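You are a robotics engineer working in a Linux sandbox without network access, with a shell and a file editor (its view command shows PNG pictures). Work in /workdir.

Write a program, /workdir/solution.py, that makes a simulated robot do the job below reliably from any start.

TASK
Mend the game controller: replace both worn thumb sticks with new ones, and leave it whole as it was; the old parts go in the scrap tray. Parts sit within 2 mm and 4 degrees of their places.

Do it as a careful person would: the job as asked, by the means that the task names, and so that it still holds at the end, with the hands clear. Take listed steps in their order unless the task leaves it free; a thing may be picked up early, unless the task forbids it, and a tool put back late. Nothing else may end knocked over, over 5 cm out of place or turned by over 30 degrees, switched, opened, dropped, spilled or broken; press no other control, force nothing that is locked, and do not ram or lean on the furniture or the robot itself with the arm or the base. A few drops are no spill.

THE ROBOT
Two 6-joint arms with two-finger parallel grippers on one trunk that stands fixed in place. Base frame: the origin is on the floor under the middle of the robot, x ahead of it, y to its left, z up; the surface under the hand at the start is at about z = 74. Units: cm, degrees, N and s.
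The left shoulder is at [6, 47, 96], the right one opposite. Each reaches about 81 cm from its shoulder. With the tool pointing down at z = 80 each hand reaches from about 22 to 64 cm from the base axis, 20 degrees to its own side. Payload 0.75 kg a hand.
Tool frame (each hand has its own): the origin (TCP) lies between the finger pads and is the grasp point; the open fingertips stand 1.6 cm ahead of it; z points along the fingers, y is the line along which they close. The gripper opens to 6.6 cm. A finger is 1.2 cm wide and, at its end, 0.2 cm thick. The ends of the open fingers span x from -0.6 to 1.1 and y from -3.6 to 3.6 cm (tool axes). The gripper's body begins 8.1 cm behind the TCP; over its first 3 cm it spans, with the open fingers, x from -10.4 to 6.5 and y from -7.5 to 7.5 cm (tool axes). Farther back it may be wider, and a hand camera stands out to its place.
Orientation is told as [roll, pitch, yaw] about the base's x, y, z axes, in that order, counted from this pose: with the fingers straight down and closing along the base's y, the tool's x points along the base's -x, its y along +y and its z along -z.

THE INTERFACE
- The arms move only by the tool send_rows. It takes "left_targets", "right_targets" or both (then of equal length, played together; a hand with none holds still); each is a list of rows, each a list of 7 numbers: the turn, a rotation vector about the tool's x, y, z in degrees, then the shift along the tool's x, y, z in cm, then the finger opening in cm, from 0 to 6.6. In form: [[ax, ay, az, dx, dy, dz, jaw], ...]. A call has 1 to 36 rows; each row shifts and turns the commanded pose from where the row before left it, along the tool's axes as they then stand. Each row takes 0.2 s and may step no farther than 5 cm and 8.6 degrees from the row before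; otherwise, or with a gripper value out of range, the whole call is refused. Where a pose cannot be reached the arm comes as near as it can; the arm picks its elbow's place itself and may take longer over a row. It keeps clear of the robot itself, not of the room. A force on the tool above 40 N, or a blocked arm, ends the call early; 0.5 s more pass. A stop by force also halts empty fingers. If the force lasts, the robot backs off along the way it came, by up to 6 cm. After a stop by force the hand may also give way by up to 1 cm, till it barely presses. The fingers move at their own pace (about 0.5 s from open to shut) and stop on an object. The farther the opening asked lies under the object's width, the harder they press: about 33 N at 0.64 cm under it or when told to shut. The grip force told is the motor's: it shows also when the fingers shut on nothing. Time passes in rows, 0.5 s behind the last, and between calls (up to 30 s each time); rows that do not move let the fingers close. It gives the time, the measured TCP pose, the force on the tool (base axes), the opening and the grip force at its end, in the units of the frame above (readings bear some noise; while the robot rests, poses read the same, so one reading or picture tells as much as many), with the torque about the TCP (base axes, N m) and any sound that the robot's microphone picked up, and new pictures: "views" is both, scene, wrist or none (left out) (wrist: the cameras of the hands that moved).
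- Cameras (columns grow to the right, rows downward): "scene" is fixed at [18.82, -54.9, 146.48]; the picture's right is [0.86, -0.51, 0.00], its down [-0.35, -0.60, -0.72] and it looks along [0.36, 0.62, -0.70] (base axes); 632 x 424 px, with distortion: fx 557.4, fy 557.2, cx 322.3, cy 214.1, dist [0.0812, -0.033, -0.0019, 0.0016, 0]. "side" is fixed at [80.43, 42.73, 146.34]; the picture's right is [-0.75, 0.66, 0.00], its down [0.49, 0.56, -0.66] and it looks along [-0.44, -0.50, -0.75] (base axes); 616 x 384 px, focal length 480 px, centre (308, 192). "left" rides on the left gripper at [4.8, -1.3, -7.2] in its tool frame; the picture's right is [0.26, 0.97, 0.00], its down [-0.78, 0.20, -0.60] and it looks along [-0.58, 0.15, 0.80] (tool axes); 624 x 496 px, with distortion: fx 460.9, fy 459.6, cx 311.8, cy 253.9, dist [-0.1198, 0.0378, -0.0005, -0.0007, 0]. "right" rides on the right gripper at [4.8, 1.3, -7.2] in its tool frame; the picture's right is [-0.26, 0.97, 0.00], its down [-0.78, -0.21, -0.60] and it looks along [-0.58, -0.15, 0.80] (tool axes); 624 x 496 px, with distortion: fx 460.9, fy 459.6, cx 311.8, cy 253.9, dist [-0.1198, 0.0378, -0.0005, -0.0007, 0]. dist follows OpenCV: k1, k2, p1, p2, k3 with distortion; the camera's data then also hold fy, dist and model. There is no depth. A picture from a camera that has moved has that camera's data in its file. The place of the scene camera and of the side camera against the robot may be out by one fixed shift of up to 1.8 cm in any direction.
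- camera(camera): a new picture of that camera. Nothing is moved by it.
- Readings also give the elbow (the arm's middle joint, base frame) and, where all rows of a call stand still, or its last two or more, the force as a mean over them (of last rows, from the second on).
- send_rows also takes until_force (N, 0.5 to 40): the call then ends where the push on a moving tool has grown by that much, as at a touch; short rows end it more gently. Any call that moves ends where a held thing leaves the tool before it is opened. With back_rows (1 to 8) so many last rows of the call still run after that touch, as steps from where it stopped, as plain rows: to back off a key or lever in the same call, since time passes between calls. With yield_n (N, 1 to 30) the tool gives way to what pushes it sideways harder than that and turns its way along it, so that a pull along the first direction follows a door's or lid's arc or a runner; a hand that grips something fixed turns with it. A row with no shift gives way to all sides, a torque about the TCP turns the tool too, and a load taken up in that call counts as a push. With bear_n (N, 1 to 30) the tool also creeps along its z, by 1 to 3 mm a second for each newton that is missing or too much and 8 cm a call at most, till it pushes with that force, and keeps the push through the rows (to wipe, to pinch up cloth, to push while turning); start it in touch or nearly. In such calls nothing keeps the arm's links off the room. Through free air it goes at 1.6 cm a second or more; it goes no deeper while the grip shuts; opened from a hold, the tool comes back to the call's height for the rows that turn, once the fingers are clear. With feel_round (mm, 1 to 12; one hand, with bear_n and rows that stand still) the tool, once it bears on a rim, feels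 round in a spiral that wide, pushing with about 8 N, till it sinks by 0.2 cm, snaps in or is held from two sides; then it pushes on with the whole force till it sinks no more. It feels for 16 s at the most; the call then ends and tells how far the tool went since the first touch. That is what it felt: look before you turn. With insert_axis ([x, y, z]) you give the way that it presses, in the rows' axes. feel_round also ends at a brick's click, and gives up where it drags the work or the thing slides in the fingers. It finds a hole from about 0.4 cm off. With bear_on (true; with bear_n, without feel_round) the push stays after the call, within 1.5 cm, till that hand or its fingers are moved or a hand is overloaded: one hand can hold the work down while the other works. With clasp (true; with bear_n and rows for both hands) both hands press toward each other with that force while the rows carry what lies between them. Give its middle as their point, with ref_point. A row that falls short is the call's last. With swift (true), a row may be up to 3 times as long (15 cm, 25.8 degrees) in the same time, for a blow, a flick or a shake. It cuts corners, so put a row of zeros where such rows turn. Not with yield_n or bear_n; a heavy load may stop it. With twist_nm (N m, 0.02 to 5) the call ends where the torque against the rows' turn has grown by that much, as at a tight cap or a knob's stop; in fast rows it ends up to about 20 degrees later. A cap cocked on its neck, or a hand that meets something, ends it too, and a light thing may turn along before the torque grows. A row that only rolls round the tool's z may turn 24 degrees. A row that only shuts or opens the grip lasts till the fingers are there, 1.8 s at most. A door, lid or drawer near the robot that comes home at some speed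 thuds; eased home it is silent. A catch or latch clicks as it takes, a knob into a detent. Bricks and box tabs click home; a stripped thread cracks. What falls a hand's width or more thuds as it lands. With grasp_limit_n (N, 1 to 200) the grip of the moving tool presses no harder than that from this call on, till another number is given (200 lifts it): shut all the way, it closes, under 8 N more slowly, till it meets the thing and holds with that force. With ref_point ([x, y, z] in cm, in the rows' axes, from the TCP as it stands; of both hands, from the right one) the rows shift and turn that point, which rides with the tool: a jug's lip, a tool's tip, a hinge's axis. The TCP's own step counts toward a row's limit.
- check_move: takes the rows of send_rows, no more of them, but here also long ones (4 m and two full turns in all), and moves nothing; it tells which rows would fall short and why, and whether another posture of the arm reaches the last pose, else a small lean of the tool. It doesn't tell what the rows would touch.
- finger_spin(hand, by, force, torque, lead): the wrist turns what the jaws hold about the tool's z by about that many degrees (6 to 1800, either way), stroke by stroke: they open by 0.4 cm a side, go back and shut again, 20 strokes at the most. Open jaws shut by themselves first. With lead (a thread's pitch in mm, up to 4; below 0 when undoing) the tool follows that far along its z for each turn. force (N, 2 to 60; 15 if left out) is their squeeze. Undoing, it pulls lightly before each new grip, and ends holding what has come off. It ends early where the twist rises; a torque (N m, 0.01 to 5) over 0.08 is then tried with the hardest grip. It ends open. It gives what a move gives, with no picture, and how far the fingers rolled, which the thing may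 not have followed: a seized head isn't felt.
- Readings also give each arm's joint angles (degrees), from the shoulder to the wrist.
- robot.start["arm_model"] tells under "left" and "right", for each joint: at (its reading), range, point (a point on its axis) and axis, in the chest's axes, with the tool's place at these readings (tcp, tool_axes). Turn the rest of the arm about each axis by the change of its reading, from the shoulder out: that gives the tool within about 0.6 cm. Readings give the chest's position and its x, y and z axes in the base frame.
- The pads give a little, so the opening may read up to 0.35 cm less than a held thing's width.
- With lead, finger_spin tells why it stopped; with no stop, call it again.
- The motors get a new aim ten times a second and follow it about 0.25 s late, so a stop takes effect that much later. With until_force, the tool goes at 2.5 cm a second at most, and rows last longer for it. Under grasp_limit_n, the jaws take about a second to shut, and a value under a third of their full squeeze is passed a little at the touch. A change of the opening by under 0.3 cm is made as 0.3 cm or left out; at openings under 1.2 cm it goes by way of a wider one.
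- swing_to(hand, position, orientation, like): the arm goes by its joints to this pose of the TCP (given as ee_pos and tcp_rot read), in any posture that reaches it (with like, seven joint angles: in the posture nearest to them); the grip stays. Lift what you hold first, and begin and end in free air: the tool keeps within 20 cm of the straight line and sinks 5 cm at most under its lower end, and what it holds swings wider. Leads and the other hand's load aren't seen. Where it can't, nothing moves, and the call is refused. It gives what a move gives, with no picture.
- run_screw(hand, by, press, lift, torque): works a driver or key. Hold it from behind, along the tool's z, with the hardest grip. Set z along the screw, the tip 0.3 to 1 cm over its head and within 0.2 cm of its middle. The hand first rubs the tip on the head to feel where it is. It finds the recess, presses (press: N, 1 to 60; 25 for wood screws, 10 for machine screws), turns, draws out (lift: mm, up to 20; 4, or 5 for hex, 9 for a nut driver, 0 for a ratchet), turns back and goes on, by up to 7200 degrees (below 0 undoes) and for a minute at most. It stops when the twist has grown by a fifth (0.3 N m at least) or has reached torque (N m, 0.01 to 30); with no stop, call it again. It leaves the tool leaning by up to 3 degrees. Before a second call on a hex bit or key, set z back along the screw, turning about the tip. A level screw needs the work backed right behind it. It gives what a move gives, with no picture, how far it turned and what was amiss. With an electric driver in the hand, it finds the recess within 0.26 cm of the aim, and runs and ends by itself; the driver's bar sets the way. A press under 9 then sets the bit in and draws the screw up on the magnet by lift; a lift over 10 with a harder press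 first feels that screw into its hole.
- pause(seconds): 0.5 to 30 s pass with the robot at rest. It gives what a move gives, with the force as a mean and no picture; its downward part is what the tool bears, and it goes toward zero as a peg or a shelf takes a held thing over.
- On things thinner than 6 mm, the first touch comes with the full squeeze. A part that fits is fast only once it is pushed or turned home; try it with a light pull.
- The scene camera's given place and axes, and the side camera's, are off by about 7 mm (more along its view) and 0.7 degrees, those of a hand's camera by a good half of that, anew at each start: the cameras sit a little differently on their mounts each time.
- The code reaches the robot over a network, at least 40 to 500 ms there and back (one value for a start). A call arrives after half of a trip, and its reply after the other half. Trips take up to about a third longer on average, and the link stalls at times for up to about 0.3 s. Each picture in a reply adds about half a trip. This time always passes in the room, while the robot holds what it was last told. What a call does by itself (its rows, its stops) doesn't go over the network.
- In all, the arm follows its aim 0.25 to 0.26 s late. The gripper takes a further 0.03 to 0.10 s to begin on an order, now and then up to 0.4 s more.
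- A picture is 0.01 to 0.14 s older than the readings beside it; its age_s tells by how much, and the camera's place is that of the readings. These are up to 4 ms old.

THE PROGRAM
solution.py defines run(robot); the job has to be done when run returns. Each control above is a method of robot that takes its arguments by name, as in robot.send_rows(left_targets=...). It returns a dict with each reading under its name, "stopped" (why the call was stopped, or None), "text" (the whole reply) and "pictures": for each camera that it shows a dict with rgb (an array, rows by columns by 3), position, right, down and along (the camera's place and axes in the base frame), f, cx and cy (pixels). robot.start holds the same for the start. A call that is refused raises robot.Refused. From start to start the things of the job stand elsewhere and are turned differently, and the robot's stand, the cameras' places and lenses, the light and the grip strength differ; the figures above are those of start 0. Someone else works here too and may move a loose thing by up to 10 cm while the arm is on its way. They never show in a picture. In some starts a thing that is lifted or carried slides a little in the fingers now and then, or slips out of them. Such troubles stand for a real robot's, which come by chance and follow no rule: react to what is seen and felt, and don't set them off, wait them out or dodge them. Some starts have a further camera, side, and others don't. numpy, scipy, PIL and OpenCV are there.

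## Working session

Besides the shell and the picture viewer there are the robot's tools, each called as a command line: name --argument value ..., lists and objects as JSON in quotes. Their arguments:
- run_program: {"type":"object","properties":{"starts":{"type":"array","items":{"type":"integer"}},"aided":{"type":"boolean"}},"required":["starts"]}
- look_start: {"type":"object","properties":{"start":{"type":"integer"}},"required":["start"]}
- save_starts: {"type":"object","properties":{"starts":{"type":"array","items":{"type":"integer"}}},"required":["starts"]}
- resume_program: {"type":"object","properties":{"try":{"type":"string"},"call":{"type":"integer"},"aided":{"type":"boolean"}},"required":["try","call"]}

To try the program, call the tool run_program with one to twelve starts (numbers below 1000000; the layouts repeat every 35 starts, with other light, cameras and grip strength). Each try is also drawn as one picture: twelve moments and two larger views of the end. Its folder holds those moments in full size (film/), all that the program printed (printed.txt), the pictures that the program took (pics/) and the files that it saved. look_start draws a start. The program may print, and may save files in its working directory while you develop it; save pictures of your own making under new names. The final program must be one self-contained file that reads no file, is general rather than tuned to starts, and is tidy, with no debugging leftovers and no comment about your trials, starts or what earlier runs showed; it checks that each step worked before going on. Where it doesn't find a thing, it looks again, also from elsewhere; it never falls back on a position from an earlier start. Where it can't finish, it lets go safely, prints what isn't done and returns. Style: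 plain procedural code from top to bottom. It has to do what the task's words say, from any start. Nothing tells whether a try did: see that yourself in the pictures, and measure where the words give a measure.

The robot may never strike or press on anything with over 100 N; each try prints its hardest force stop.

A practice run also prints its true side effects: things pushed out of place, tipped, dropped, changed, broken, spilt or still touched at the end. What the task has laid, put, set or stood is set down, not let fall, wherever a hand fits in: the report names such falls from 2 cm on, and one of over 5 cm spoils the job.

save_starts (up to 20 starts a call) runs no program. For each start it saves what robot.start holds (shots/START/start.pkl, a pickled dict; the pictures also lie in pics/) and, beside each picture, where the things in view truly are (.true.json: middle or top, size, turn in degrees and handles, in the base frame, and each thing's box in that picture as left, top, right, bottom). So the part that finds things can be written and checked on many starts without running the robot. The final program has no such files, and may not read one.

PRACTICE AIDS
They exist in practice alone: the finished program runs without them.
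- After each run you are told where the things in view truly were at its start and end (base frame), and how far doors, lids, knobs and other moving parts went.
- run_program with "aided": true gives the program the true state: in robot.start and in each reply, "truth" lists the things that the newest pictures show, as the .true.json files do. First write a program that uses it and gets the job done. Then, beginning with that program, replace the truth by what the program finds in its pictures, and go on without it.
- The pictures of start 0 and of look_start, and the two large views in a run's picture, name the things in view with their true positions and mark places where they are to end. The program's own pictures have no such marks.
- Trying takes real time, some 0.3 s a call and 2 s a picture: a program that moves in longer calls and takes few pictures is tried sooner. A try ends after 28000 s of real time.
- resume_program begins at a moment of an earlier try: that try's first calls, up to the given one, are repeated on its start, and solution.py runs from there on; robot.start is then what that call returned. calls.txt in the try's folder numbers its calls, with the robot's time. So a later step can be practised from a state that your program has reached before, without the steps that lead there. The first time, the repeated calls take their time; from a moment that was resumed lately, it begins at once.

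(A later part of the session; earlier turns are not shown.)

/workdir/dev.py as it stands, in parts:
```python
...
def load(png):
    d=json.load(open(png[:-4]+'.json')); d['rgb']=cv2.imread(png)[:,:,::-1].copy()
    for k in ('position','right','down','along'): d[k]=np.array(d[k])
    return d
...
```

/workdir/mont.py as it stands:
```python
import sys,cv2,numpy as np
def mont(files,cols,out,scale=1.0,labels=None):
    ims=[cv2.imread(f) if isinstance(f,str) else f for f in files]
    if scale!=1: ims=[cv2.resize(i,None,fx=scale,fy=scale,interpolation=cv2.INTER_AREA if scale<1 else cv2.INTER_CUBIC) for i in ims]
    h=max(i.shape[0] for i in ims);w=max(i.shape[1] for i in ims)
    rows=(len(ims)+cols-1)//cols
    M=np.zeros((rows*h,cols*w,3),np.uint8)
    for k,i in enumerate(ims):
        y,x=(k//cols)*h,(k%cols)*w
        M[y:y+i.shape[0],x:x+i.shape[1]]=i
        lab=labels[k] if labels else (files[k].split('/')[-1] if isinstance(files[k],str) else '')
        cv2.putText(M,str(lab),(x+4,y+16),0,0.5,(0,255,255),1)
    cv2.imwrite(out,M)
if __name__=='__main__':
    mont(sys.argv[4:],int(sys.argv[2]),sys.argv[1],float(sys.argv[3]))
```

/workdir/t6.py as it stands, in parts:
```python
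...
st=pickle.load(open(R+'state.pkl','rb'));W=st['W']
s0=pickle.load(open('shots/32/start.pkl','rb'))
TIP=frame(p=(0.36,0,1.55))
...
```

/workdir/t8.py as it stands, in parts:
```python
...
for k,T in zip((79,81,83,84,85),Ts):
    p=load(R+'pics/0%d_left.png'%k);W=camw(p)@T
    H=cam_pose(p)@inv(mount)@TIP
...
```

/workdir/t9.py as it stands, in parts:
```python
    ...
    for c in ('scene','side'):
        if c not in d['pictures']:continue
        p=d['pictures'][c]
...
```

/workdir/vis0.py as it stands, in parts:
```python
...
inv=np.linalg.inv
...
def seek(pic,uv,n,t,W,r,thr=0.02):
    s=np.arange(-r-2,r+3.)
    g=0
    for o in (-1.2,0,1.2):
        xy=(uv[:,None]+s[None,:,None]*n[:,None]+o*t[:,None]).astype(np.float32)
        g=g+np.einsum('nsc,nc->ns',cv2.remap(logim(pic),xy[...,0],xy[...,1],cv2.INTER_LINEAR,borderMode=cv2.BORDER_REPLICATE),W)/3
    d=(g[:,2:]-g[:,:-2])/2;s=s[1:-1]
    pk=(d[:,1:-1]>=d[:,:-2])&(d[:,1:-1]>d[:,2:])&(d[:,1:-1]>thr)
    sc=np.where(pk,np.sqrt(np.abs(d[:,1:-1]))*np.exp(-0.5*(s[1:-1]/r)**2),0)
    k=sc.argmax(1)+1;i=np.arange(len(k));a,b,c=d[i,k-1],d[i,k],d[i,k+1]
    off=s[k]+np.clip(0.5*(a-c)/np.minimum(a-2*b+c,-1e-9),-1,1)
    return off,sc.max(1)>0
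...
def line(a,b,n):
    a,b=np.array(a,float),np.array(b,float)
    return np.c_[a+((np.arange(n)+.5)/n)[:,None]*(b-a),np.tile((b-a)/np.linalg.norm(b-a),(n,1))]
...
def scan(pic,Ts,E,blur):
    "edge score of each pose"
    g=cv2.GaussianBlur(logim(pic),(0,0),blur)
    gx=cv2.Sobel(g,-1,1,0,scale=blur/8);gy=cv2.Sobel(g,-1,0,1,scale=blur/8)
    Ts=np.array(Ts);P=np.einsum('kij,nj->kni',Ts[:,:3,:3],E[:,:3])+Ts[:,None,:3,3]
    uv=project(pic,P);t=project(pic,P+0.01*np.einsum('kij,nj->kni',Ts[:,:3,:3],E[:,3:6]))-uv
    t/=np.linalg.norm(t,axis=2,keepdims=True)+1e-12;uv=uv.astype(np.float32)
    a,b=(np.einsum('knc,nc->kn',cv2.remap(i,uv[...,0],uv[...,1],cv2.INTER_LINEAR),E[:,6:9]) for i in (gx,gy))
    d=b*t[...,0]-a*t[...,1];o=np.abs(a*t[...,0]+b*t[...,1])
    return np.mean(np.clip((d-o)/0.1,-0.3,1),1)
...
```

View /workdir/v/a.png

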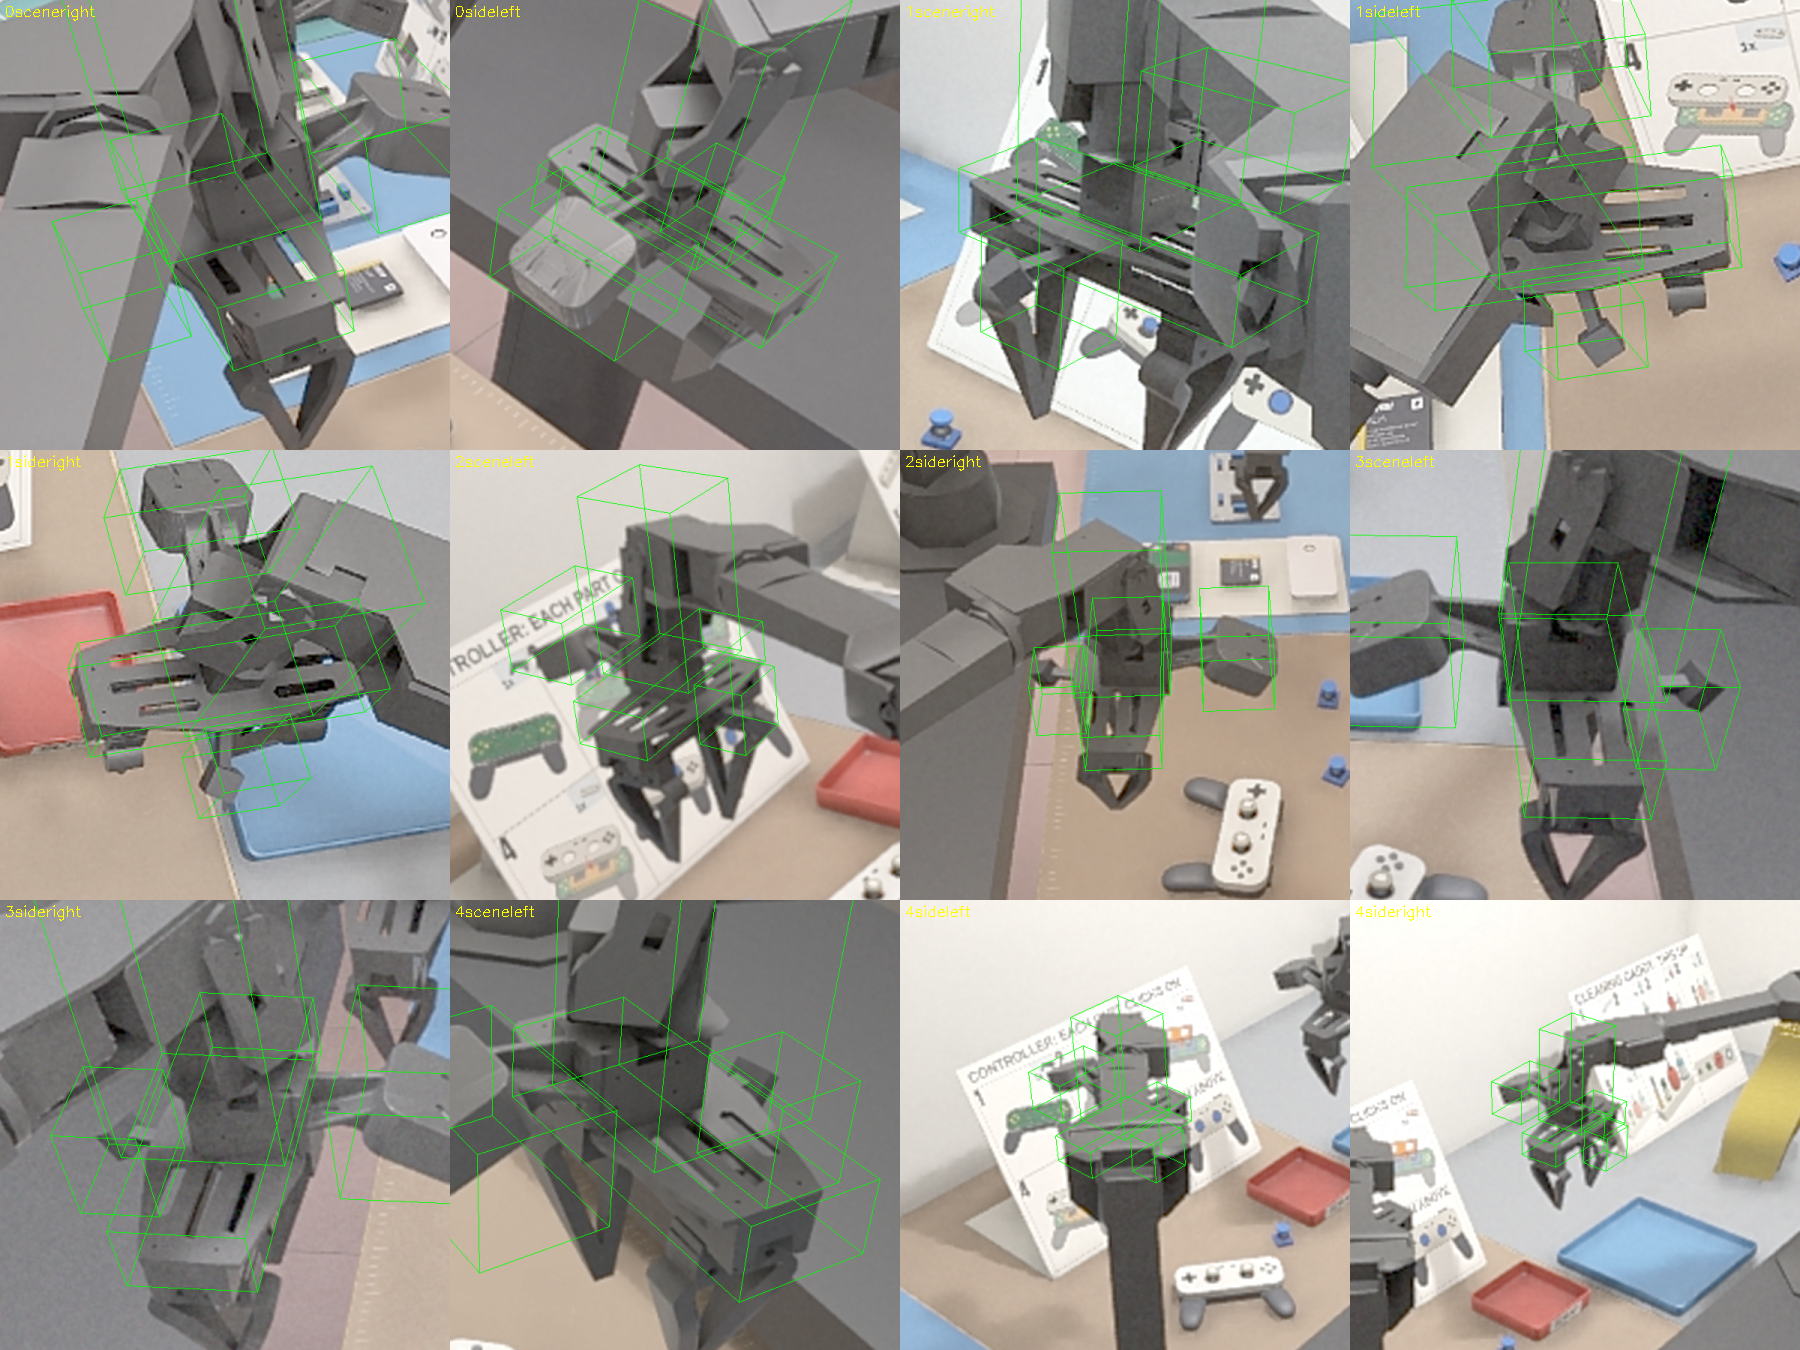

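```bash
cd /workdir && mkdir -p src
cat > src/a_geo.py <<'E'
"""Replace both thumb sticks of the game controller.

The left hand works while the right hand holds the controller by a handle. Every part is
found by fitting its edges in the hand cameras. A hand's pose is that of the point between
its fingertips, with z up along the hand and y along the closing line. Units: cm, degrees, N.
"""
import cv2
import numpy as np
from numpy.linalg import inv, norm
from scipy.spatial.transform import Rotation

TABLE = 74.0
HANDS = ("left", "right")
SHOULDER = {"left": np.array([6.0, 47, 96]), "right": np.array([6.0, -47, 96])}
S = {}


class Trouble(Exception):
    """A step could not be done."""


# ---------------------------------------------------------------- geometry

def turn(vector):
    return Rotation.from_rotvec(vector, degrees=True).as_matrix()


def rotvec(R):
    return Rotation.from_matrix(R[:3, :3]).as_rotvec(degrees=True)


def frame(R=np.eye(3), p=(0, 0, 0)):
    T = np.eye(4)
    T[:3, :3], T[:3, 3] = R, p
    return T


def pose(x=0.0, y=0.0, z=0.0, yaw=0.0, pitch=0.0, roll=0.0):
    """A positive pitch leans the z axis toward the pose's own +x."""
    return frame(turn([0, 0, yaw]) @ turn([roll, 0, 0]) @ turn([0, pitch, 0]), (x, y, z))


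def carry(T, points):
    return np.asarray(points, float) @ T[:3, :3].T + T[:3, 3]


def gap(A, B):
    """Turn and shift from A to B, in base axes."""
    return np.r_[rotvec(B[:3, :3] @ A[:3, :3].T), B[:3, 3] - A[:3, 3]]


def moved(A, d):
    return frame(turn(d[:3]) @ A[:3, :3], A[:3, 3] + d[3:])


def raised(A, dz):
    return pose(z=dz) @ A


def wrap(angle):
    return (angle + 180) % 360 - 180


def lean_of(T):
    """The level rotation vector that takes the vertical to the pose's z axis."""
    axis = np.cross([0, 0, 1], T[:3, 2])
    return axis / max(norm(axis), 1e-9) * np.degrees(np.arctan2(norm(axis), T[2, 2]))


def yaw_of(T):
    R = turn(-lean_of(T)) @ T[:3, :3]
    return np.degrees(np.arctan2(R[1, 0], R[0, 0]))


def on_table(T):
    return pose(T[0, 3], T[1, 3], TABLE, yaw_of(T))


def apart(A, B):
    return norm(A[:2, 3] - B[:2, 3])


TIP = frame(np.diag([-1.0, 1, -1]), (0.36, 0, 1.55))


# ---------------------------------------------------------------- reach and room

def posture(hand, G):
    """Distance from shoulder to wrist, and the three wrist angles, for a hand pose."""
    v = carry(G, (0.36, 0, 21.55)) - SHOULDER[hand]
    span = norm(v)
    out = np.r_[v[:2], 0] / norm(v[:2])
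    side = np.cross([0, 0, 1], out)
    dip = np.arccos(min((span ** 2 - 36.4) / (60.0 * span), 1.0)) - np.arcsin(v[2] / span)
    forearm = np.cos(dip) * out - [0, 0, np.sin(dip)]
    R = np.c_[np.cross(side, forearm), side, forearm].T @ G[:3, :3] @ TIP[:3, :3]
    roll, pitch, spin = Rotation.from_matrix(R).as_euler("ZYZ", degrees=True)
    if abs(roll) > 90:
        roll, pitch, spin = wrap(roll + 180), -pitch, wrap(spin + 180)
    return span, -roll, pitch, -spin


def box(x0, x1, y0, y1, z0, z1):
    return np.array([[x0, y0, z0], [x1, y1, z1]], float)


def hand_boxes(jaw):
    boxes = [box(-2.4, 3.1, -7.5, 7.5, 9.6, 12.8), box(-6.2, -2.4, -2.4, 2.4, 7.8, 11.3),
             box(3, 10.8, -2.5, 2.5, 11.5, 16), box(-3, 3.7, -3.3, 3.3, 12.8, 25)]
    for z0, z1, half, thick in ((0, 1, 0.7, 0.5), (1, 3, 1.3, 1.2), (3, 6, 2.3, 2.4), (6, 9.6, 3.2, 3.8)):
        boxes += [box(-half, half, jaw / 2, jaw / 2 + thick, z0, z1),
                  box(-half, half, -jaw / 2 - thick, -jaw / 2, z0, z1)]
    return boxes


def box_points(boxes, step=2.0):
    grids = [np.meshgrid(*[np.linspace(a, b, int((b - a) / step) + 2) for a, b in B.T]) for B in boxes]
    return np.concatenate([np.stack(g, -1).reshape(-1, 3) for g in grids])


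def clearance(points, obstacles):
    """Least distance from the points to a list of (pose, box); negative inside."""
    least = 99.0
    for T, B in obstacles:
        d = abs(carry(inv(T), points) - B.mean(0)) - (B[1] - B[0]) / 2
        least = min(least, np.min(norm(np.maximum(d, 0), axis=1) + np.minimum(d.max(1), 0)))
    return least
E
cat > t10.py <<'E'
exec(open('src/a_geo.py').read())
import pickle,warnings;warnings.simplefilter('ignore')
np.set_printoptions(suppress=True,precision=1,linewidth=200)
st=pickle.load(open('runs/009_start32/state.pkl','rb'))
def rd(r,h): return frame(Rotation.from_euler('xyz',r[h+'_tcp_rot'],degrees=True).as_matrix()@TIP[:3,:3],r[h+'_ee_pos'])@TIP
for k in (0,1,2,7,8,21,27,28):
    l=st['log'][k];h=l['h'];print(h,np.array(posture(h,rd(l['r'],h))),l['r'][h+'_joint angles'][4:])
for k in (16,26,27,28,29,30,57):
    r=st['log'][k]['r'];L,R=rd(r,'left'),rd(r,'right')
    print(k+1,clearance(carry(L,box_points(hand_boxes(r['left_gripper_width']))),[(R,b) for b in hand_boxes(3)]))
print(inv(st['W'])@rd(st['log'][16]['r'],'right'))
E
python3 t10.py
```

```text
left [42.5  0.1 71.3 95.5] [0.2, 71.2, 95.4]
right [ 48.3   1.6  52.6 -33.9] [-1.5, 52.6, 33.8]
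right [ 39.6  56.4  13.4 -90.7] [-55.9, 13.3, 90.1]
right [  40.3   88.7   11.9 -123.1] [-88.3, 11.8, 122.6]
left [ 53.6  -0.5  68.9 156.9] [-0.4, 68.8, 156.8]
left [ 37.5  -4.6  41.9 157.9] [-4.6, 41.7, 157.9]
left [ 48.7  -3.6  60.6 -23.3] [-3.6, 60.6, -23.3]
left [52.4 -3.6 68.8 71.3] [-3.5, 68.9, 71.2]
17 -0.26216364304593665
27 -0.8415629956049244
28 1.524320279412904
29 -0.33105664255975586
30 0.37461577729405604
31 -0.2013186067057462
58 1.05171185307127
[[-0.1 -0.9  0.3  6. ]
 [ 0.8 -0.2 -0.5 -3.9]
 [ 0.5  0.2  0.8  1.1]
 [ 0.   0.   0.   1. ]]
```

```bash
cd /workdir && cat > t10.py <<'E'
exec(open('src/a_geo.py').read())
import pickle,warnings;warnings.simplefilter('ignore')
np.set_printoptions(suppress=True,precision=0,linewidth=200)
for flip in (0,1):
  for pitch in (30,40,50,60,70):
    for yaw,roll in ((105,0),(105,10),(120,0),(120,10)):
        H=pose(5.7,-5,1.0,yaw,-pitch,roll)@pose(yaw=180*flip)
        obs=[(H,b) for b in hand_boxes(3.1)]
        c=[min(clearance(carry(pose(x,y,z+dz,wy),box_points(hand_boxes(j))),obs) for x,y,z,j in((0,0,1.9,6.6),(2.3,-.3,1.9,3.5),(2.3,-.3,3.3,3)) for dz in(0,3,6)) for wy in(0,180)]
        low=carry(H,box_points(hand_boxes(3.1)[:4]))[:,2].min()
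        print(flip,pitch,yaw,roll,'clear %.1f %.1f low %.1f'%(*c,low),*[np.array(posture('right',pose(*W)@H)) for W in((37,4,74,-78),(36,10,74,-60),(36,10,74,-90),(36,10,74,-110),(36,10,74,-135))])
for W in((37,4,74,-78),(36,10,74,-60),(36,10,74,-90),(36,10,74,-110),(36,10,74,-135)): print([np.array(posture('left',pose(*W)@pose(2.3,0,1.9,y))) for y in(0,180)])
E
python3 t10.py
```

```text
0 30 105 0 clear -2.0 -1.8 low 4.7 [ 44.  46.  26. -78.] [ 47.  26.  21. -40.] [ 51.  38.  44. -83.] [ 56.  33.  64. -96.] [  63.   29.   97. -106.]
0 30 105 10 clear -1.4 -1.3 low 4.2 [ 42.  46.  13. -80.] [ 46.  -4.  15. -13.] [ 48.  41.  30. -91.] [  53.   38.   49. -107.] [  60.   32.   83. -116.]
0 30 120 0 clear -1.8 -1.8 low 4.7 [ 42.  40.  16. -57.] [47.  0. 17. -0.] [ 49.  37.  33. -70.] [ 53.  36.  51. -87.] [ 61.  30.  87. -95.]
0 30 120 10 clear -1.4 -1.8 low 4.2 [ 41.  -2.   7. -17.] [ 47. -32.  20.  29.] [ 47.  33.  20. -69.] [ 50.  40.  37. -96.] [  57.   34.   65. -110.]
0 40 105 0 clear -1.5 -0.9 low 3.0 [  41.   81.   25. -114.] [ 44.  78.  13. -93.] [  49.   56.   43. -102.] [  56.   45.   66. -105.] [  64.   38.  100. -108.]
0 40 105 10 clear 0.3 0.3 low 2.5 [ 40. -76. -18.  39.] [ 44. -62.  -3.  44.] [  47.   66.   32. -117.] [  53.   51.   54. -119.] [  62.   40.   93. -115.]
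0 40 120 0 clear -0.8 -0.8 low 3.0 [ 40. -74. -15.  56.] [ 44.  21.   0. -22.] [ 47.  65.  29. -98.] [  52.   51.   51. -101.] [ 61.  40.  91. -97.]
0 40 120 10 clear -0.5 -0.1 low 2.5 [ 39. -25. -10.   5.] [ 44. -90.  10.  86.] [  45.   78.   19. -116.] [  49.   59.   40. -115.] [  58.   44.   71. -116.]
0 50 105 0 clear -0.2 -0.1 low 1.3 [ 40. -74. -34.  39.] [ 42. -50. -21.  34.] [  48.   73.   46. -119.] [  56.   55.   69. -113.] [  66.   47.  103. -110.]
0 50 105 10 clear 1.1 1.1 low 0.8 [ 38. -56. -30.  17.] [ 41. -23. -19.   3.] [  46.   84.   39. -136.] [  53.   61.   60. -128.] [  63.   49.   98. -118.]
0 50 120 0 clear 0.1 0.3 low 1.3 [ 37. -42. -27.  23.] [ 41.  -0. -17.   0.] [ 45. -89. -33.  55.] [  52.   65.   53. -115.] [  61.   49.   92. -101.]
0 50 120 10 clear 1.3 1.6 low 0.8 [ 37. -21. -26.  -2.] [ 42.  28. -19. -32.] [ 43. -72. -28.  33.] [  49.   74.   46. -131.] [  59.   52.   78. -119.]
0 60 105 0 clear 1.7 1.7 low -0.5 [ 39. -62. -45.  25.] [ 41. -34. -35.  18.] [  48.   86.   53. -132.] [  56.   64.   74. -119.] [  67.   55.  106. -110.]
0 60 105 10 clear 1.7 1.7 low -0.9 [ 38. -50. -45.   8.] [ 40. -21. -35.  -1.] [ 46. -86. -49.  32.] [  54.   69.   68. -133.] [  65.   57.  102. -119.]
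0 60 120 0 clear 2.3 2.6 low -0.5 [ 36. -33. -42.  12.] [ 40.  -0. -34.   0.] [ 44. -72. -43.  37.] [  51.   77.   59. -125.] [  62.   59.   95. -103.]
0 60 120 10 clear 2.4 2.4 low -0.9 [ 35. -21. -43.  -4.] [ 40.  13. -35. -18.] [ 43. -61. -40.  19.] [  50.   83.   54. -141.] [  60.   60.   88. -116.]
0 70 105 0 clear 2.3 2.3 low -2.2 [ 39. -56. -58.  17.] [ 40. -29. -50.  11.] [ 48. -85. -61.  39.] [  57.   72.   80. -123.] [  68.   64.  109. -110.]
0 70 105 10 clear 2.2 2.2 low -2.5 [ 38. -49. -58.   3.] [ 40. -21. -51.  -3.] [ 47. -80. -59.  25.] [  56.   75.   77. -136.] [  67.   65.  107. -120.]
0 70 120 0 clear 2.7 2.7 low -2.2 [ 36. -29. -58.   7.] [ 39.  -0. -50.   0.] [ 44. -62. -54.  27.] [  52.   86.   66. -133.] [  63.   68.   97. -106.]
0 70 120 10 clear 2.6 2.6 low -2.5 [ 35. -23. -59.  -5.] [ 39.   7. -50. -13.] [ 43. -56. -53.  13.] [ 50. -90. -64.  33.] [  62.   69.   94. -115.]
1 30 105 0 clear -1.7 -1.6 low 5.6 [43. 48. 25. 99.] [ 47.  28.  20. 138.] [51. 38. 43. 95.] [56. 33. 64. 83.] [63. 29. 97. 73.]
1 30 105 10 clear -0.4 -0.4 low 5.1 [41. 50. 13. 95.] [ 46.  -4.  14. 166.] [48. 42. 30. 87.] [53. 39. 49. 72.] [60. 32. 85. 64.]
1 30 120 0 clear -1.5 -1.5 low 5.6 [ 42.  43.  15. 120.] [ 46.   0.  16. 180.] [ 48.  39.  32. 109.] [53. 36. 51. 92.] [61. 30. 88. 85.]
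1 30 120 10 clear -0.2 -0.4 low 5.1 [ 41.  -1.   6. 162.] [  46.  -34.   19. -149.] [ 46.  35.  20. 108.] [50. 40. 37. 83.] [57. 34. 65. 69.]
1 40 105 0 clear -1.4 -0.7 low 2.9 [41. 83. 26. 63.] [44. 83. 13. 81.] [49. 57. 42. 77.] [56. 45. 66. 74.] [ 65.  38. 100.  71.]
1 40 105 10 clear -0.2 -0.2 low 2.4 [  39.  -73.  -18. -144.] [  43.  -48.   -4. -151.] [47. 67. 32. 61.] [53. 51. 54. 60.] [62. 40. 93. 64.]
1 40 120 0 clear -0.7 -0.2 low 2.9 [  39.  -70.  -15. -128.] [  43.   -3.   -1. -177.] [46. 67. 29. 80.] [52. 51. 50. 78.] [61. 40. 91. 82.]
1 40 120 10 clear -0.0 -0.0 low 2.4 [  38.  -24.  -11. -177.] [ 43.  82. -10.  94.] [44. 81. 19. 61.] [49. 59. 40. 63.] [58. 44. 71. 64.]
1 50 105 0 clear 0.2 0.3 low 0.1 [  40.  -73.  -34. -142.] [  42.  -48.  -22. -148.] [48. 74. 46. 60.] [56. 55. 69. 66.] [ 66.  46. 103.  70.]
1 50 105 10 clear 0.4 1.1 low -0.3 [  38.  -55.  -31. -165.] [  41.  -22.  -20. -178.] [46. 84. 39. 43.] [53. 61. 61. 52.] [64. 49. 97. 62.]
1 50 120 0 clear 0.4 0.6 low 0.1 [  37.  -41.  -28. -158.] [  41.   -0.  -18. -180.] [  45.  -87.  -34. -127.] [51. 65. 53. 64.] [62. 49. 92. 79.]
1 50 120 10 clear 1.1 1.4 low -0.3 [ 36. -20. -28. 178.] [ 41.  26. -21. 150.] [  43.  -71.  -29. -149.] [49. 74. 46. 48.] [59. 52. 79. 61.]
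1 60 105 0 clear 1.6 1.7 low -2.6 [  39.  -61.  -46. -156.] [  41.  -34.  -36. -163.] [48. 86. 53. 47.] [56. 64. 74. 61.] [ 67.  55. 106.  69.]
1 60 105 10 clear 1.4 1.7 low -3.0 [  38.  -50.  -45. -173.] [ 40. -21. -36. 179.] [  47.  -86.  -49. -149.] [54. 69. 68. 46.] [ 65.  57. 102.  60.]
1 60 120 0 clear 1.8 2.1 low -2.6 [  36.  -32.  -44. -169.] [  40.   -0.  -35. -180.] [  44.  -71.  -43. -144.] [51. 77. 59. 54.] [62. 58. 95. 76.]
1 60 120 10 clear 1.9 2.4 low -3.0 [ 35. -21. -44. 176.] [ 40.  12. -36. 163.] [  43.  -60.  -41. -162.] [50. 83. 54. 39.] [61. 60. 90. 67.]
1 70 105 0 clear 2.3 2.3 low -5.2 [  39.  -55.  -59. -164.] [  40.  -28.  -51. -170.] [  48.  -85.  -61. -142.] [57. 72. 80. 57.] [ 68.  64. 109.  69.]
1 70 105 10 clear 2.2 2.2 low -5.6 [  38.  -49.  -59. -177.] [ 40. -22. -51. 177.] [  47.  -80.  -60. -155.] [56. 75. 77. 44.] [ 67.  65. 107.  60.]
1 70 120 0 clear 2.7 2.7 low -5.2 [  36.  -29.  -59. -173.] [  39.   -0.  -51. -180.] [  44.  -62.  -54. -154.] [52. 86. 66. 46.] [63. 68. 97. 74.]
1 70 120 10 clear 2.6 2.6 low -5.6 [ 35. -23. -60. 174.] [ 39.   6. -51. 167.] [  43.  -56.  -54. -168.] [  51.  -90.  -64. -147.] [62. 69. 94. 64.]
[array([ 55.,  -0.,  68., -23.]), array([ 55.,  -0.,  66., 157.])]
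[array([50.,  0., 57., -9.]), array([ 50.,  -0.,  56., 171.])]
[array([ 50.,   0.,  56., -37.]), array([ 49.,  -0.,  56., 142.])]
[array([ 49.,  -0.,  55., -56.]), array([ 49.,  -0.,  55., 123.])]
[array([ 48.,   0.,  54., -81.]), array([48., -0., 54., 98.])]
```

```bash
cd /workdir && cat > src/b_vis.py <<'E'


# ---------------------------------------------------------------- edge models
# An edge point is a row: place (3), direction (3), colour weights (3), facing (1). Across
# the edge, from its left to its right seen from above, the weighted log colour rises.
# Facing 1 shows only where that wall faces the camera, -1 only where it does not.

BRIGHTER = np.ones(3) / 3


def outline(x, y, z, length, width, radius, colour, facing=0, step=0.2):
    rows = []
    a, b = length / 2 - radius, width / 2 - radius
    for k, (sx, sy) in enumerate(((1, 1), (-1, 1), (-1, -1), (1, -1))):
        n = round(radius * np.pi / 2 / step)
        for t in (k + (np.arange(n) + 0.5) / max(n, 1)) * np.pi / 2:
            rows.append([sx * a + radius * np.cos(t), sy * b + radius * np.sin(t), -np.sin(t), np.cos(t)])
        nx, ny = ((0, 1), (-1, 0), (0, -1), (1, 0))[k]
        half = b if nx else a
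        n = round(2 * half / step)
        for t in ((np.arange(n) + 0.5) / max(n, 1) * 2 - 1) * half:
            rows.append([nx * length / 2 + abs(ny) * t, ny * width / 2 + abs(nx) * t, -ny, nx])
    return np.array([[x + u, y + v, z, du, dv, 0, *colour, facing] for u, v, du, dv in rows])


def circle(x, y, z, radius, colour, facing=0, step=0.2):
    return outline(x, y, z, 2 * radius, 2 * radius, radius, colour, facing, step)


def segment(a, b, n):
    a, b = np.array(a, float), np.array(b, float)
    return np.array([[*(a + t * (b - a)), *((b - a) / norm(b - a)), *BRIGHTER, 0] for t in (np.arange(n) + 0.5) / n])


def finger_edges(jaw):
    g = jaw / 2
    one = np.r_[segment((-0.4, g, 0), (0.4, g, 0), 10),
                segment((0.545, g + 0.014, 0.15), (1.522, g + 0.282, 3), 24),
                segment((-0.905, g + 1.054, 2), (-0.514, g + 0.246, 0.1), 20)]
    return np.r_[one, one * [1, -1, 1, -1, 1, -1, 1, 1, 1, 1]]


# ---------------------------------------------------------------- pictures

def camera_pose(picture):
    u, _, v = np.linalg.svd(np.c_[picture["right"], picture["down"], picture["along"]])
    return frame(u @ v, picture["position"])


def project(picture, points):
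    z = np.maximum(points[..., 2], 0.3)
    x, y = points[..., 0] / z, points[..., 1] / z
    k1, k2, p1, p2, k3 = picture.get("dist", np.zeros(5))
    r2 = np.minimum(x * x + y * y, 1.5)
    g = 1 + r2 * (k1 + r2 * (k2 + r2 * k3))
    u = x * g + 2 * p1 * x * y + p2 * (r2 + 2 * x * x)
    v = y * g + p1 * (r2 + 2 * y * y) + 2 * p2 * x * y
    return np.stack([picture["f"] * u + picture["cx"], picture.get("fy", picture["f"]) * v + picture["cy"]], -1)


def sample(image, uv):
    uv = uv.astype(np.float32)
    return cv2.remap(image, uv[..., 0], uv[..., 1], cv2.INTER_LINEAR, borderMode=cv2.BORDER_REPLICATE)


def log_image(picture):
    if "log" not in picture:
        picture["log"] = np.log(cv2.GaussianBlur(picture["rgb"].astype(np.float32), (0, 0), 0.8) + 25)
    return picture["log"]


def inside(picture, uv, margin=4):
    height, width = picture["rgb"].shape[:2]
    return np.all((uv > margin) & (uv < [width - 1 - margin, height - 1 - margin]), -1)


def hidden(points, solids):
    """Which points (camera axes) lie behind one of the (pose, box) solids."""
    result = np.zeros(len(points), bool)
    for T, B in solids:
        eye = inv(T)[:3, 3]
        ray = carry(inv(T), points) - eye
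        t = (B[:, None] - eye) / np.where(abs(ray) < 1e-9, 1e-9, ray)
        enter, leave = t.min(0).max(1), t.max(0).min(1)
        result |= (enter < leave) & (enter > 0) & (enter < 0.995) & (leave < 0.999)
    return result


def showing(picture, T, edges, solids):
    """The edge points that the camera can see, the part standing at T in its axes."""
    outward = np.c_[edges[:, 4], -edges[:, 3]]
    faces = np.sum((inv(T)[:2, 3] - edges[:, :2]) * outward, 1)
    points = carry(T, edges[:, :3])
    return (faces * edges[:, 9] >= 0) & inside(picture, project(picture, points)) & ~hidden(points, solids)


def edge_pixels(picture, poses, edges):
    """Pixel and pixel direction of each edge point, for each of the poses."""
    points = np.einsum("kij,nj->kni", poses[:, :3, :3], edges[:, :3]) + poses[:, None, :3, 3]
    uv = project(picture, points)
    along = project(picture, points + 0.01 * np.einsum("kij,nj->kni", poses[:, :3, :3], edges[:, 3:6])) - uv
    return uv, along / (norm(along, axis=2, keepdims=True) + 1e-12)


def edge_scores(picture, poses, edges, blur):
    """How well the picture's gradients agree with the edges, for each of the poses."""
    image = cv2.GaussianBlur(log_image(picture), (0, 0), blur)
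    uv, along = edge_pixels(picture, np.array(poses), edges)
    gx, gy = (np.einsum("knc,nc->kn", sample(cv2.Sobel(image, -1, *d, scale=blur / 8), uv), edges[:, 6:9])
              for d in ((1, 0), (0, 1)))
    across = gy * along[..., 0] - gx * along[..., 1]
    stray = abs(gx * along[..., 0] + gy * along[..., 1])
    return np.mean(np.clip((across - stray) / 0.1, -0.3, 1) * inside(picture, uv), 1)


def nearest_edges(picture, T, edges, radius):
    """Search across each edge point. Gives the pixel found, the normal and whether it was found."""
    uv, along = (a[0] for a in edge_pixels(picture, T[None], edges))
    normal = np.c_[-along[:, 1], along[:, 0]]
    s = np.arange(-radius - 2, radius + 3.0)
    line = uv[:, None] + s[None, :, None] * normal[:, None]
    profile = sum(np.einsum("nsc,nc->ns", sample(log_image(picture), line + o * along[:, None]), edges[:, 6:9])
                  for o in (-1.2, 0, 1.2)) / 3
    slope = (profile[:, 2:] - profile[:, :-2]) / 2
    before, middle, after = slope[:, :-2], slope[:, 1:-1], slope[:, 2:]
    peak = (middle >= before) & (middle > after) & (middle > 0.02)
    worth = peak * np.sqrt(abs(middle)) * np.exp(-0.5 * (s[2:-2] / radius) ** 2)
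    best = np.arange(len(edges)), worth.argmax(1)
    bend = np.minimum(before[best] - 2 * middle[best] + after[best], -1e-9)
    offset = s[2:-2][best[1]] + np.clip(0.5 * (before[best] - after[best]) / bend, -1, 1)
    return uv + offset[:, None] * normal, normal, worth.max(1) > 0


def fit(picture, T, edges, solids=(), own=(), radii=(10, 6, 4, 3), spread=(8, 8, 8, 3, 3, 3)):
    """Refine a part's pose in camera axes. Gives the pose, the points that fit and the points in view."""
    start, prior, good, count = T, np.diag(1 / np.array(spread, float) ** 2), 0, 0
    steps = [frame(turn(d[:3]), d[3:]) for d in 1e-4 * np.eye(6)]
    for radius in radii:
        seen = edges[showing(picture, T, edges, [*solids, *((T, B) for B in own)])]
        count = len(seen)
        if count < 8:
            return T, 0, count
        pixel, normal, found = nearest_edges(picture, T, seen, radius)
        for scale in np.maximum(radius / np.arange(1, 5), 0.6):
            miss = [np.sum((project(picture, carry(T @ D, seen[:, :3])) - pixel) * normal, 1)
                    for D in (np.eye(4), *steps)]
            J = (np.array(miss[1:]) - miss[0]).T / 1e-4
            weight = found / (1 + (miss[0] / scale) ** 2) ** 2
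            pull = prior @ gap(np.eye(4), inv(start) @ T)
            d = -np.linalg.solve(J.T @ (J * weight[:, None]) + prior, J.T @ (weight * miss[0]) + pull)
            T = T @ frame(turn(d[:3]), d[3:])
        good = int(np.sum(found & (abs(miss[0]) < 1.2)))
    return T, good, count
E
cat > dv.py <<'E'
import warnings,pickle,json,glob,inspect,sys;warnings.simplefilter('ignore')
exec(open('src/a_geo.py').read());exec(open('src/b_vis.py').read())
from mont import mont
from dev import load,ortho,zoom
np.set_printoptions(suppress=True,precision=3,linewidth=200)
def rd(r,h): return frame(Rotation.from_euler('xyz',r[h+'_tcp_rot'],degrees=True).as_matrix()@TIP[:3,:3],r[h+'_ee_pos'])@TIP
def draw(pic,T,E,solids=(),own=(),s=2,im=None):
    if im is None: im=cv2.resize(pic['rgb'][:,:,::-1],None,fx=s,fy=s,interpolation=cv2.INTER_CUBIC)
    E=E[showing(pic,T,E,[*solids,*((T,B) for B in own)])]
    if len(E)==0:return im
    q,n,ok=nearest_edges(pic,T,E,3);uv=project(pic,carry(T,E[:,:3]));ok&=norm(q-uv,axis=1)<1.2
    for (u,v),g in zip(uv,ok): cv2.circle(im,(int((u+.5)*s*8),int((v+.5)*s*8)),10,(0,255,0) if g else (0,0,255),-1,cv2.LINE_AA,3)
    return im
def defaults(f): return {k:v.default for k,v in inspect.signature(f).parameters.items()}
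def bundle(pics,Ts,make,par,free,rounds=(6,4,3),solids=None,own=()):
    from scipy.optimize import least_squares
    par=dict(par);Ts=list(Ts);solids=solids or [()]*len(pics)
    st=lambda x:frame(turn(x[:3]),x[3:])
    for r in rounds:
        obs=[];E0=make(**par);D=[]
        for k,(p,T) in enumerate(zip(pics,Ts)):
            Ts[k]=T=fit(p,T,E0,solids[k],own,(r,r))[0];q,n,ok=nearest_edges(p,T,E0,r);obs.append((q,n,ok&showing(p,T,E0,[*solids[k],*((T,B) for B in own)])))
        for f in free:
            for e in (1e-4,-1e-4):
                q=dict(par);q[f]+=e;E1=make(**q)
                if len(E1)==len(E0):break
            D.append((E1[:,:3]-E0[:,:3])/e)
        D=np.array(D)
        def res(x):
            P=E0[:,:3]+np.einsum('f,fnc->nc',x[:len(free)],D)
            return np.r_[np.concatenate([np.sum((project(p,carry(T@st(x[len(free)+6*k:][:6]),P[ok]))-q[ok])*n[ok],1) for k,(p,T,(q,n,ok)) in enumerate(zip(pics,Ts,obs))]),x[:len(free)]*0.5]
        s=least_squares(res,np.zeros(len(free)+6*len(pics)),loss='cauchy',f_scale=r/8)
        for k,f in enumerate(free):par[f]+=s.x[k]
        Ts=[T@st(s.x[len(free)+6*k:][:6]) for k,T in enumerate(Ts)]
    print({f:round(float(par[f]),3) for f in free},np.median(abs(s.fun)).round(3))
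    return par,Ts
def show(T): return '(%.2f %.2f %.2f | %.1f %.1f yaw %.1f)'%(*T[:3,3],*lean_of(T)[:2],yaw_of(T))
E
cat > t11.py <<'E'
from dv import *
R='runs/009_start32/'
st=pickle.load(open(R+'state.pkl','rb'));W=st['W']
s0=pickle.load(open('shots/32/start.pkl','rb'))
mount=inv(rd(s0,'left'))@camera_pose(s0['pictures']['left'])
camf=st['camf']['left']@frame(TIP[:3,:3])
def camw(p): return camera_pose(p)@inv(mount)@inv(camf)
def coarse(p,W,E,g=np.arange(-2,2.1,0.2),yaws=(0,)):
    T0=inv(camw(p))@W;C=[T0@pose(x,y,0,a) for x in g for y in g for a in yaws];E=E[showing(p,T0,E,())]
    return C[np.argmax(edge_scores(p,C,E,3))]
def ret(l=8.31,w=3.61,r=0.2,z=0.8,wx=2.3,wy=0.0,wl=2.03,ww=2.03,wr=0.33,zb=0.0):
    return np.r_[outline(0,0,z,l,w,r,(-1,0,.4)),outline(0,0,zb,l,w,r,(-1,0,1),1),outline(wx,wy,z,wl,ww,wr,(1,0,-.3)),outline(-wx,wy,z,wl,ww,wr,(1,0,-.3))]
pics=[load(R+'pics/0%d_left.png'%k) for k in (41,43,45,46,47,78,79)]
Ws=[W@pose(0,-.3,1.3,2)]*5+[pose(37,18.7,74,-78)]*2
Ts=[fit(p,coarse(p,w,ret()),ret())[0] for p,w in zip(pics,Ws)]
par=defaults(ret);par,Ts=bundle(pics,Ts,ret,par,[k for k in par if k not in('wx','z')])
mont([draw(p,T,ret(**par),s=1) for p,T in zip(pics,Ts)],4,'v/a.png')
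def stick(l=2.61,w=2.41,r=0.13,z=0.5,cr=0.9,cz=2.5,cb=2.15):
    c=(.5,.5,-1)
    return np.r_[outline(0,0,z,l,w,r,c,-1,.1),outline(0,0,z,l,w,r,(0,0,-1),1,.1),outline(0,0,0,l,w,r,c,1,.1),circle(0,0,cz,cr,c,-1,.1),circle(0,0,cb,cr,(0,0,-1),1,.1)]
own=[box(-.9,.9,-.6,.6,2.15,2.5),box(-.6,.6,-.9,.9,2.15,2.5),box(-.7,.7,-.7,.7,.5,1.3)]
pics=[load(R+'pics/0%d_left.png'%k) for k in (45,46,83,85)]
tr=[t for t in json.load(open('shots/32/pics/000_scene.true.json'))['things'] if 'new' in t['name']];print(tr)
Ws=[pose(44.6,14,74,[t for t in tr if t['centre'][1]>0][0]['yaw'])]*4
Ts=[fit(p,coarse(p,w,stick(),np.arange(-3,3.1,.2)),stick(),own=own)[0] for p,w in zip(pics,Ws)]
for k in (9,11,12,13):
    p=load('runs/003_start0/pics/%03d_left.png'%k);T0=inv(camera_pose(p))@pose(52.6,27,74,-88);g=np.arange(-2,2.1,0.15)
    C=[T0@pose(x,y,z) for x in g for y in g for z in(-.5,0,.5)];E=stick();E=E[showing(p,T0,E,[(T0,B) for B in own])]
    pics.append(p);Ts.append(fit(p,C[np.argmax(edge_scores(p,C,E,3))],stick(),own=own)[0])
par=defaults(stick);par,Ts=bundle(pics,Ts,stick,par,[k for k in par if k not in('l',)],own=own)
def crop(p,T,im,s,r=70):
    u=project(p,carry(T,[0,0,1.2]));return cv2.getRectSubPix(im,(2*r*s,2*r*s),tuple(map(float,u*s)))
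mont([crop(p,T,draw(p,T,stick(**par),own=own,s=3),3) for p,T in zip(pics,Ts)],4,'v/b.png')
E
python3 t11.py
```

```text
{'l': 8.37, 'w': 3.735, 'r': 0.245, 'wy': 0.001, 'wl': 1.987, 'ww': 1.99, 'wr': 0.297, 'zb': 0.139} 0.145
[{'name': 'new thumb stick', 'centre': [45.7, -8.8, 75.3], 'size': [2.6, 2.4, 2.5], 'yaw': -91.0, 'tilt': 0, 'foot_top_z': [74.0, 76.5], 'box': [306, 222, 325, 244]}, {'name': 'new thumb stick', 'centre': [44.1, 15.1, 75.3], 'size': [2.6, 2.4, 2.5], 'yaw': 115.0, 'tilt': 0, 'foot_top_z': [74.0, 76.5], 'box': [193, 304, 216, 329]}]Traceback (most recent call last):
  File "/workdir/t11.py", line 30, in <module>
    par=defaults(stick);par,Ts=bundle(pics,Ts,stick,par,[k for k in par if k not in('l',)],own=own)
                               ~~~~~~^^^^^^^^^^^^^^^^^^^^^^^^^^^^^^^^^^^^^^^^^^^^^^^^^^^^^^^^^^^^^^
  File "/workdir/dv.py", line 27, in bundle
    D.append((E1[:,:3]-E0[:,:3])/e)
              ~~~~~~~~^~~~~~~~~
ValueError: operands could not be broadcast together with shapes (412,3) (406,3) 
```

View /workdir/v/b.png

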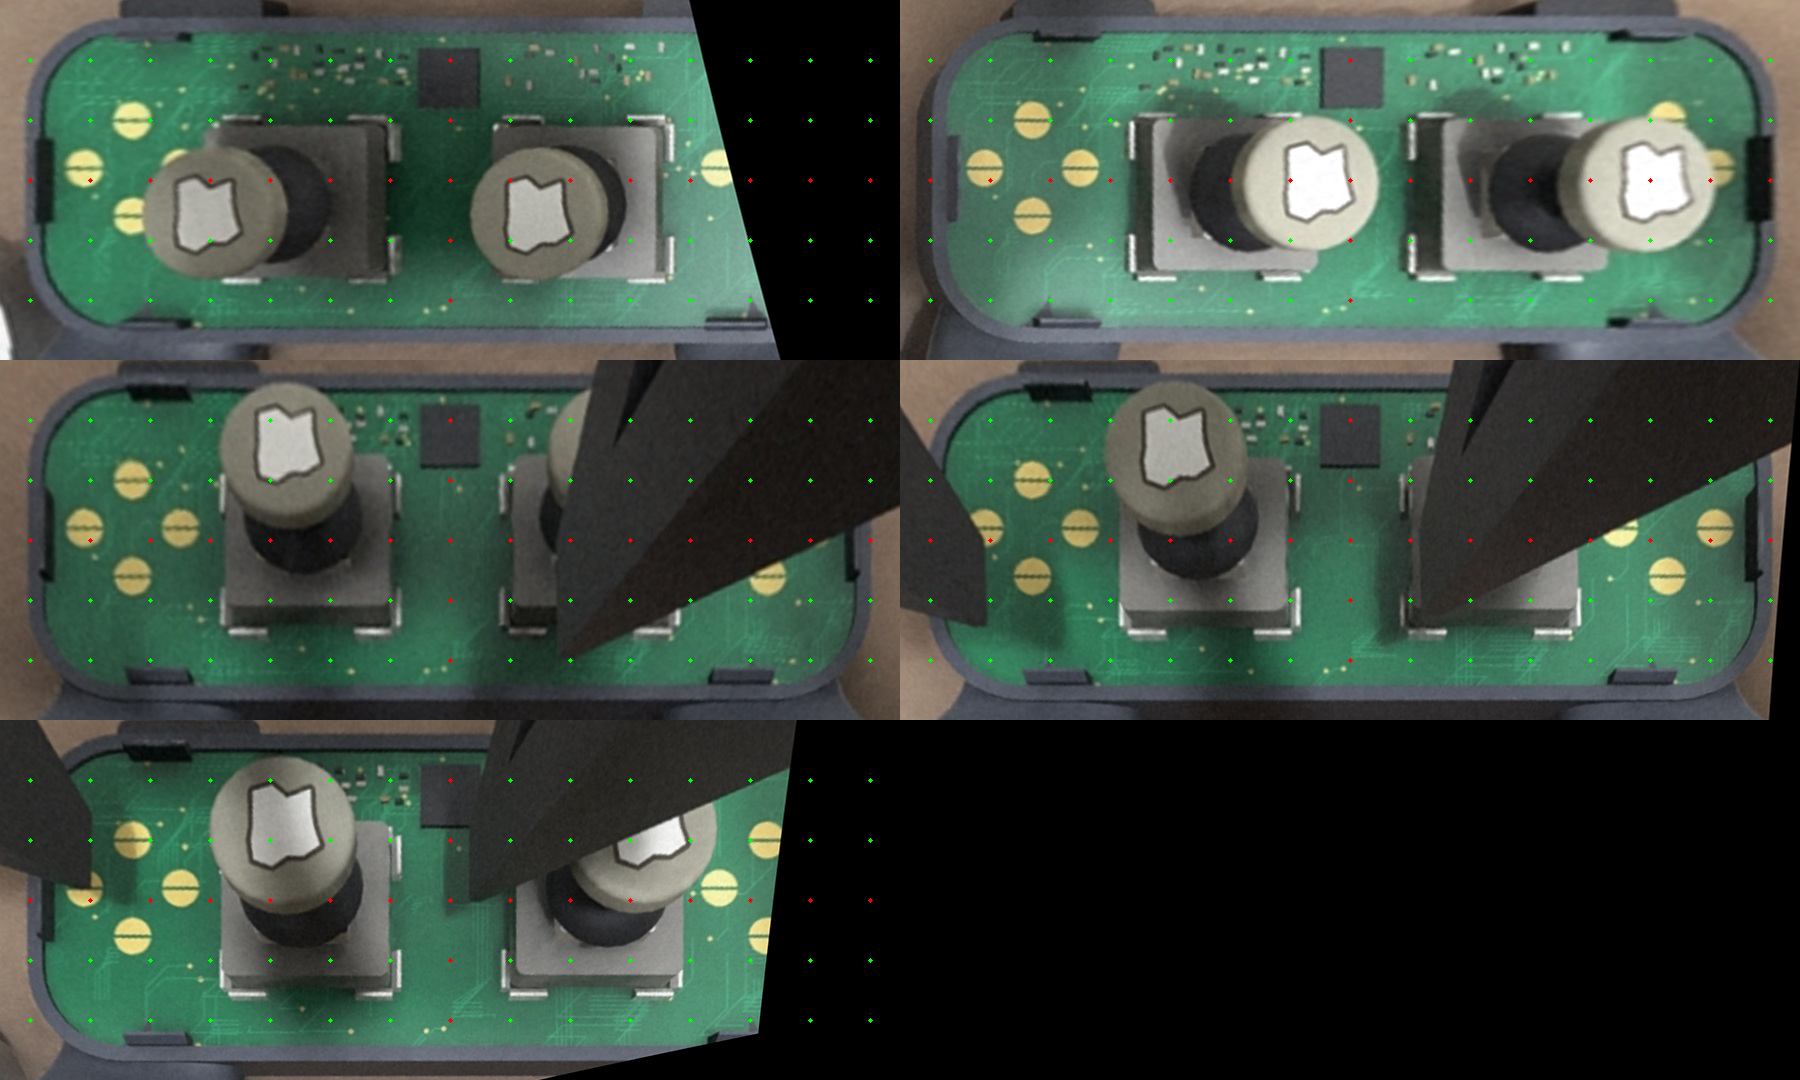

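```bash
cd /workdir && sed -i 's/r=0.13,z=0.5/r=0.137,z=0.5/' t11.py && python3 t11.py && python3 mont.py v/c.png 1 1 v/a.png v/b.png
```

```text
{'l': 8.37, 'w': 3.735, 'r': 0.245, 'wy': 0.001, 'wl': 1.987, 'ww': 1.99, 'wr': 0.297, 'zb': 0.139} 0.145
[{'name': 'new thumb stick', 'centre': [45.7, -8.8, 75.3], 'size': [2.6, 2.4, 2.5], 'yaw': -91.0, 'tilt': 0, 'foot_top_z': [74.0, 76.5], 'box': [306, 222, 325, 244]}, {'name': 'new thumb stick', 'centre': [44.1, 15.1, 75.3], 'size': [2.6, 2.4, 2.5], 'yaw': 115.0, 'tilt': 0, 'foot_top_z': [74.0, 76.5], 'box': [193, 304, 216, 329]}]
{'w': 2.407, 'r': 0.222, 'z': 0.504, 'cr': 0.92, 'cz': 2.391, 'cb': 2.069} 0.146
```

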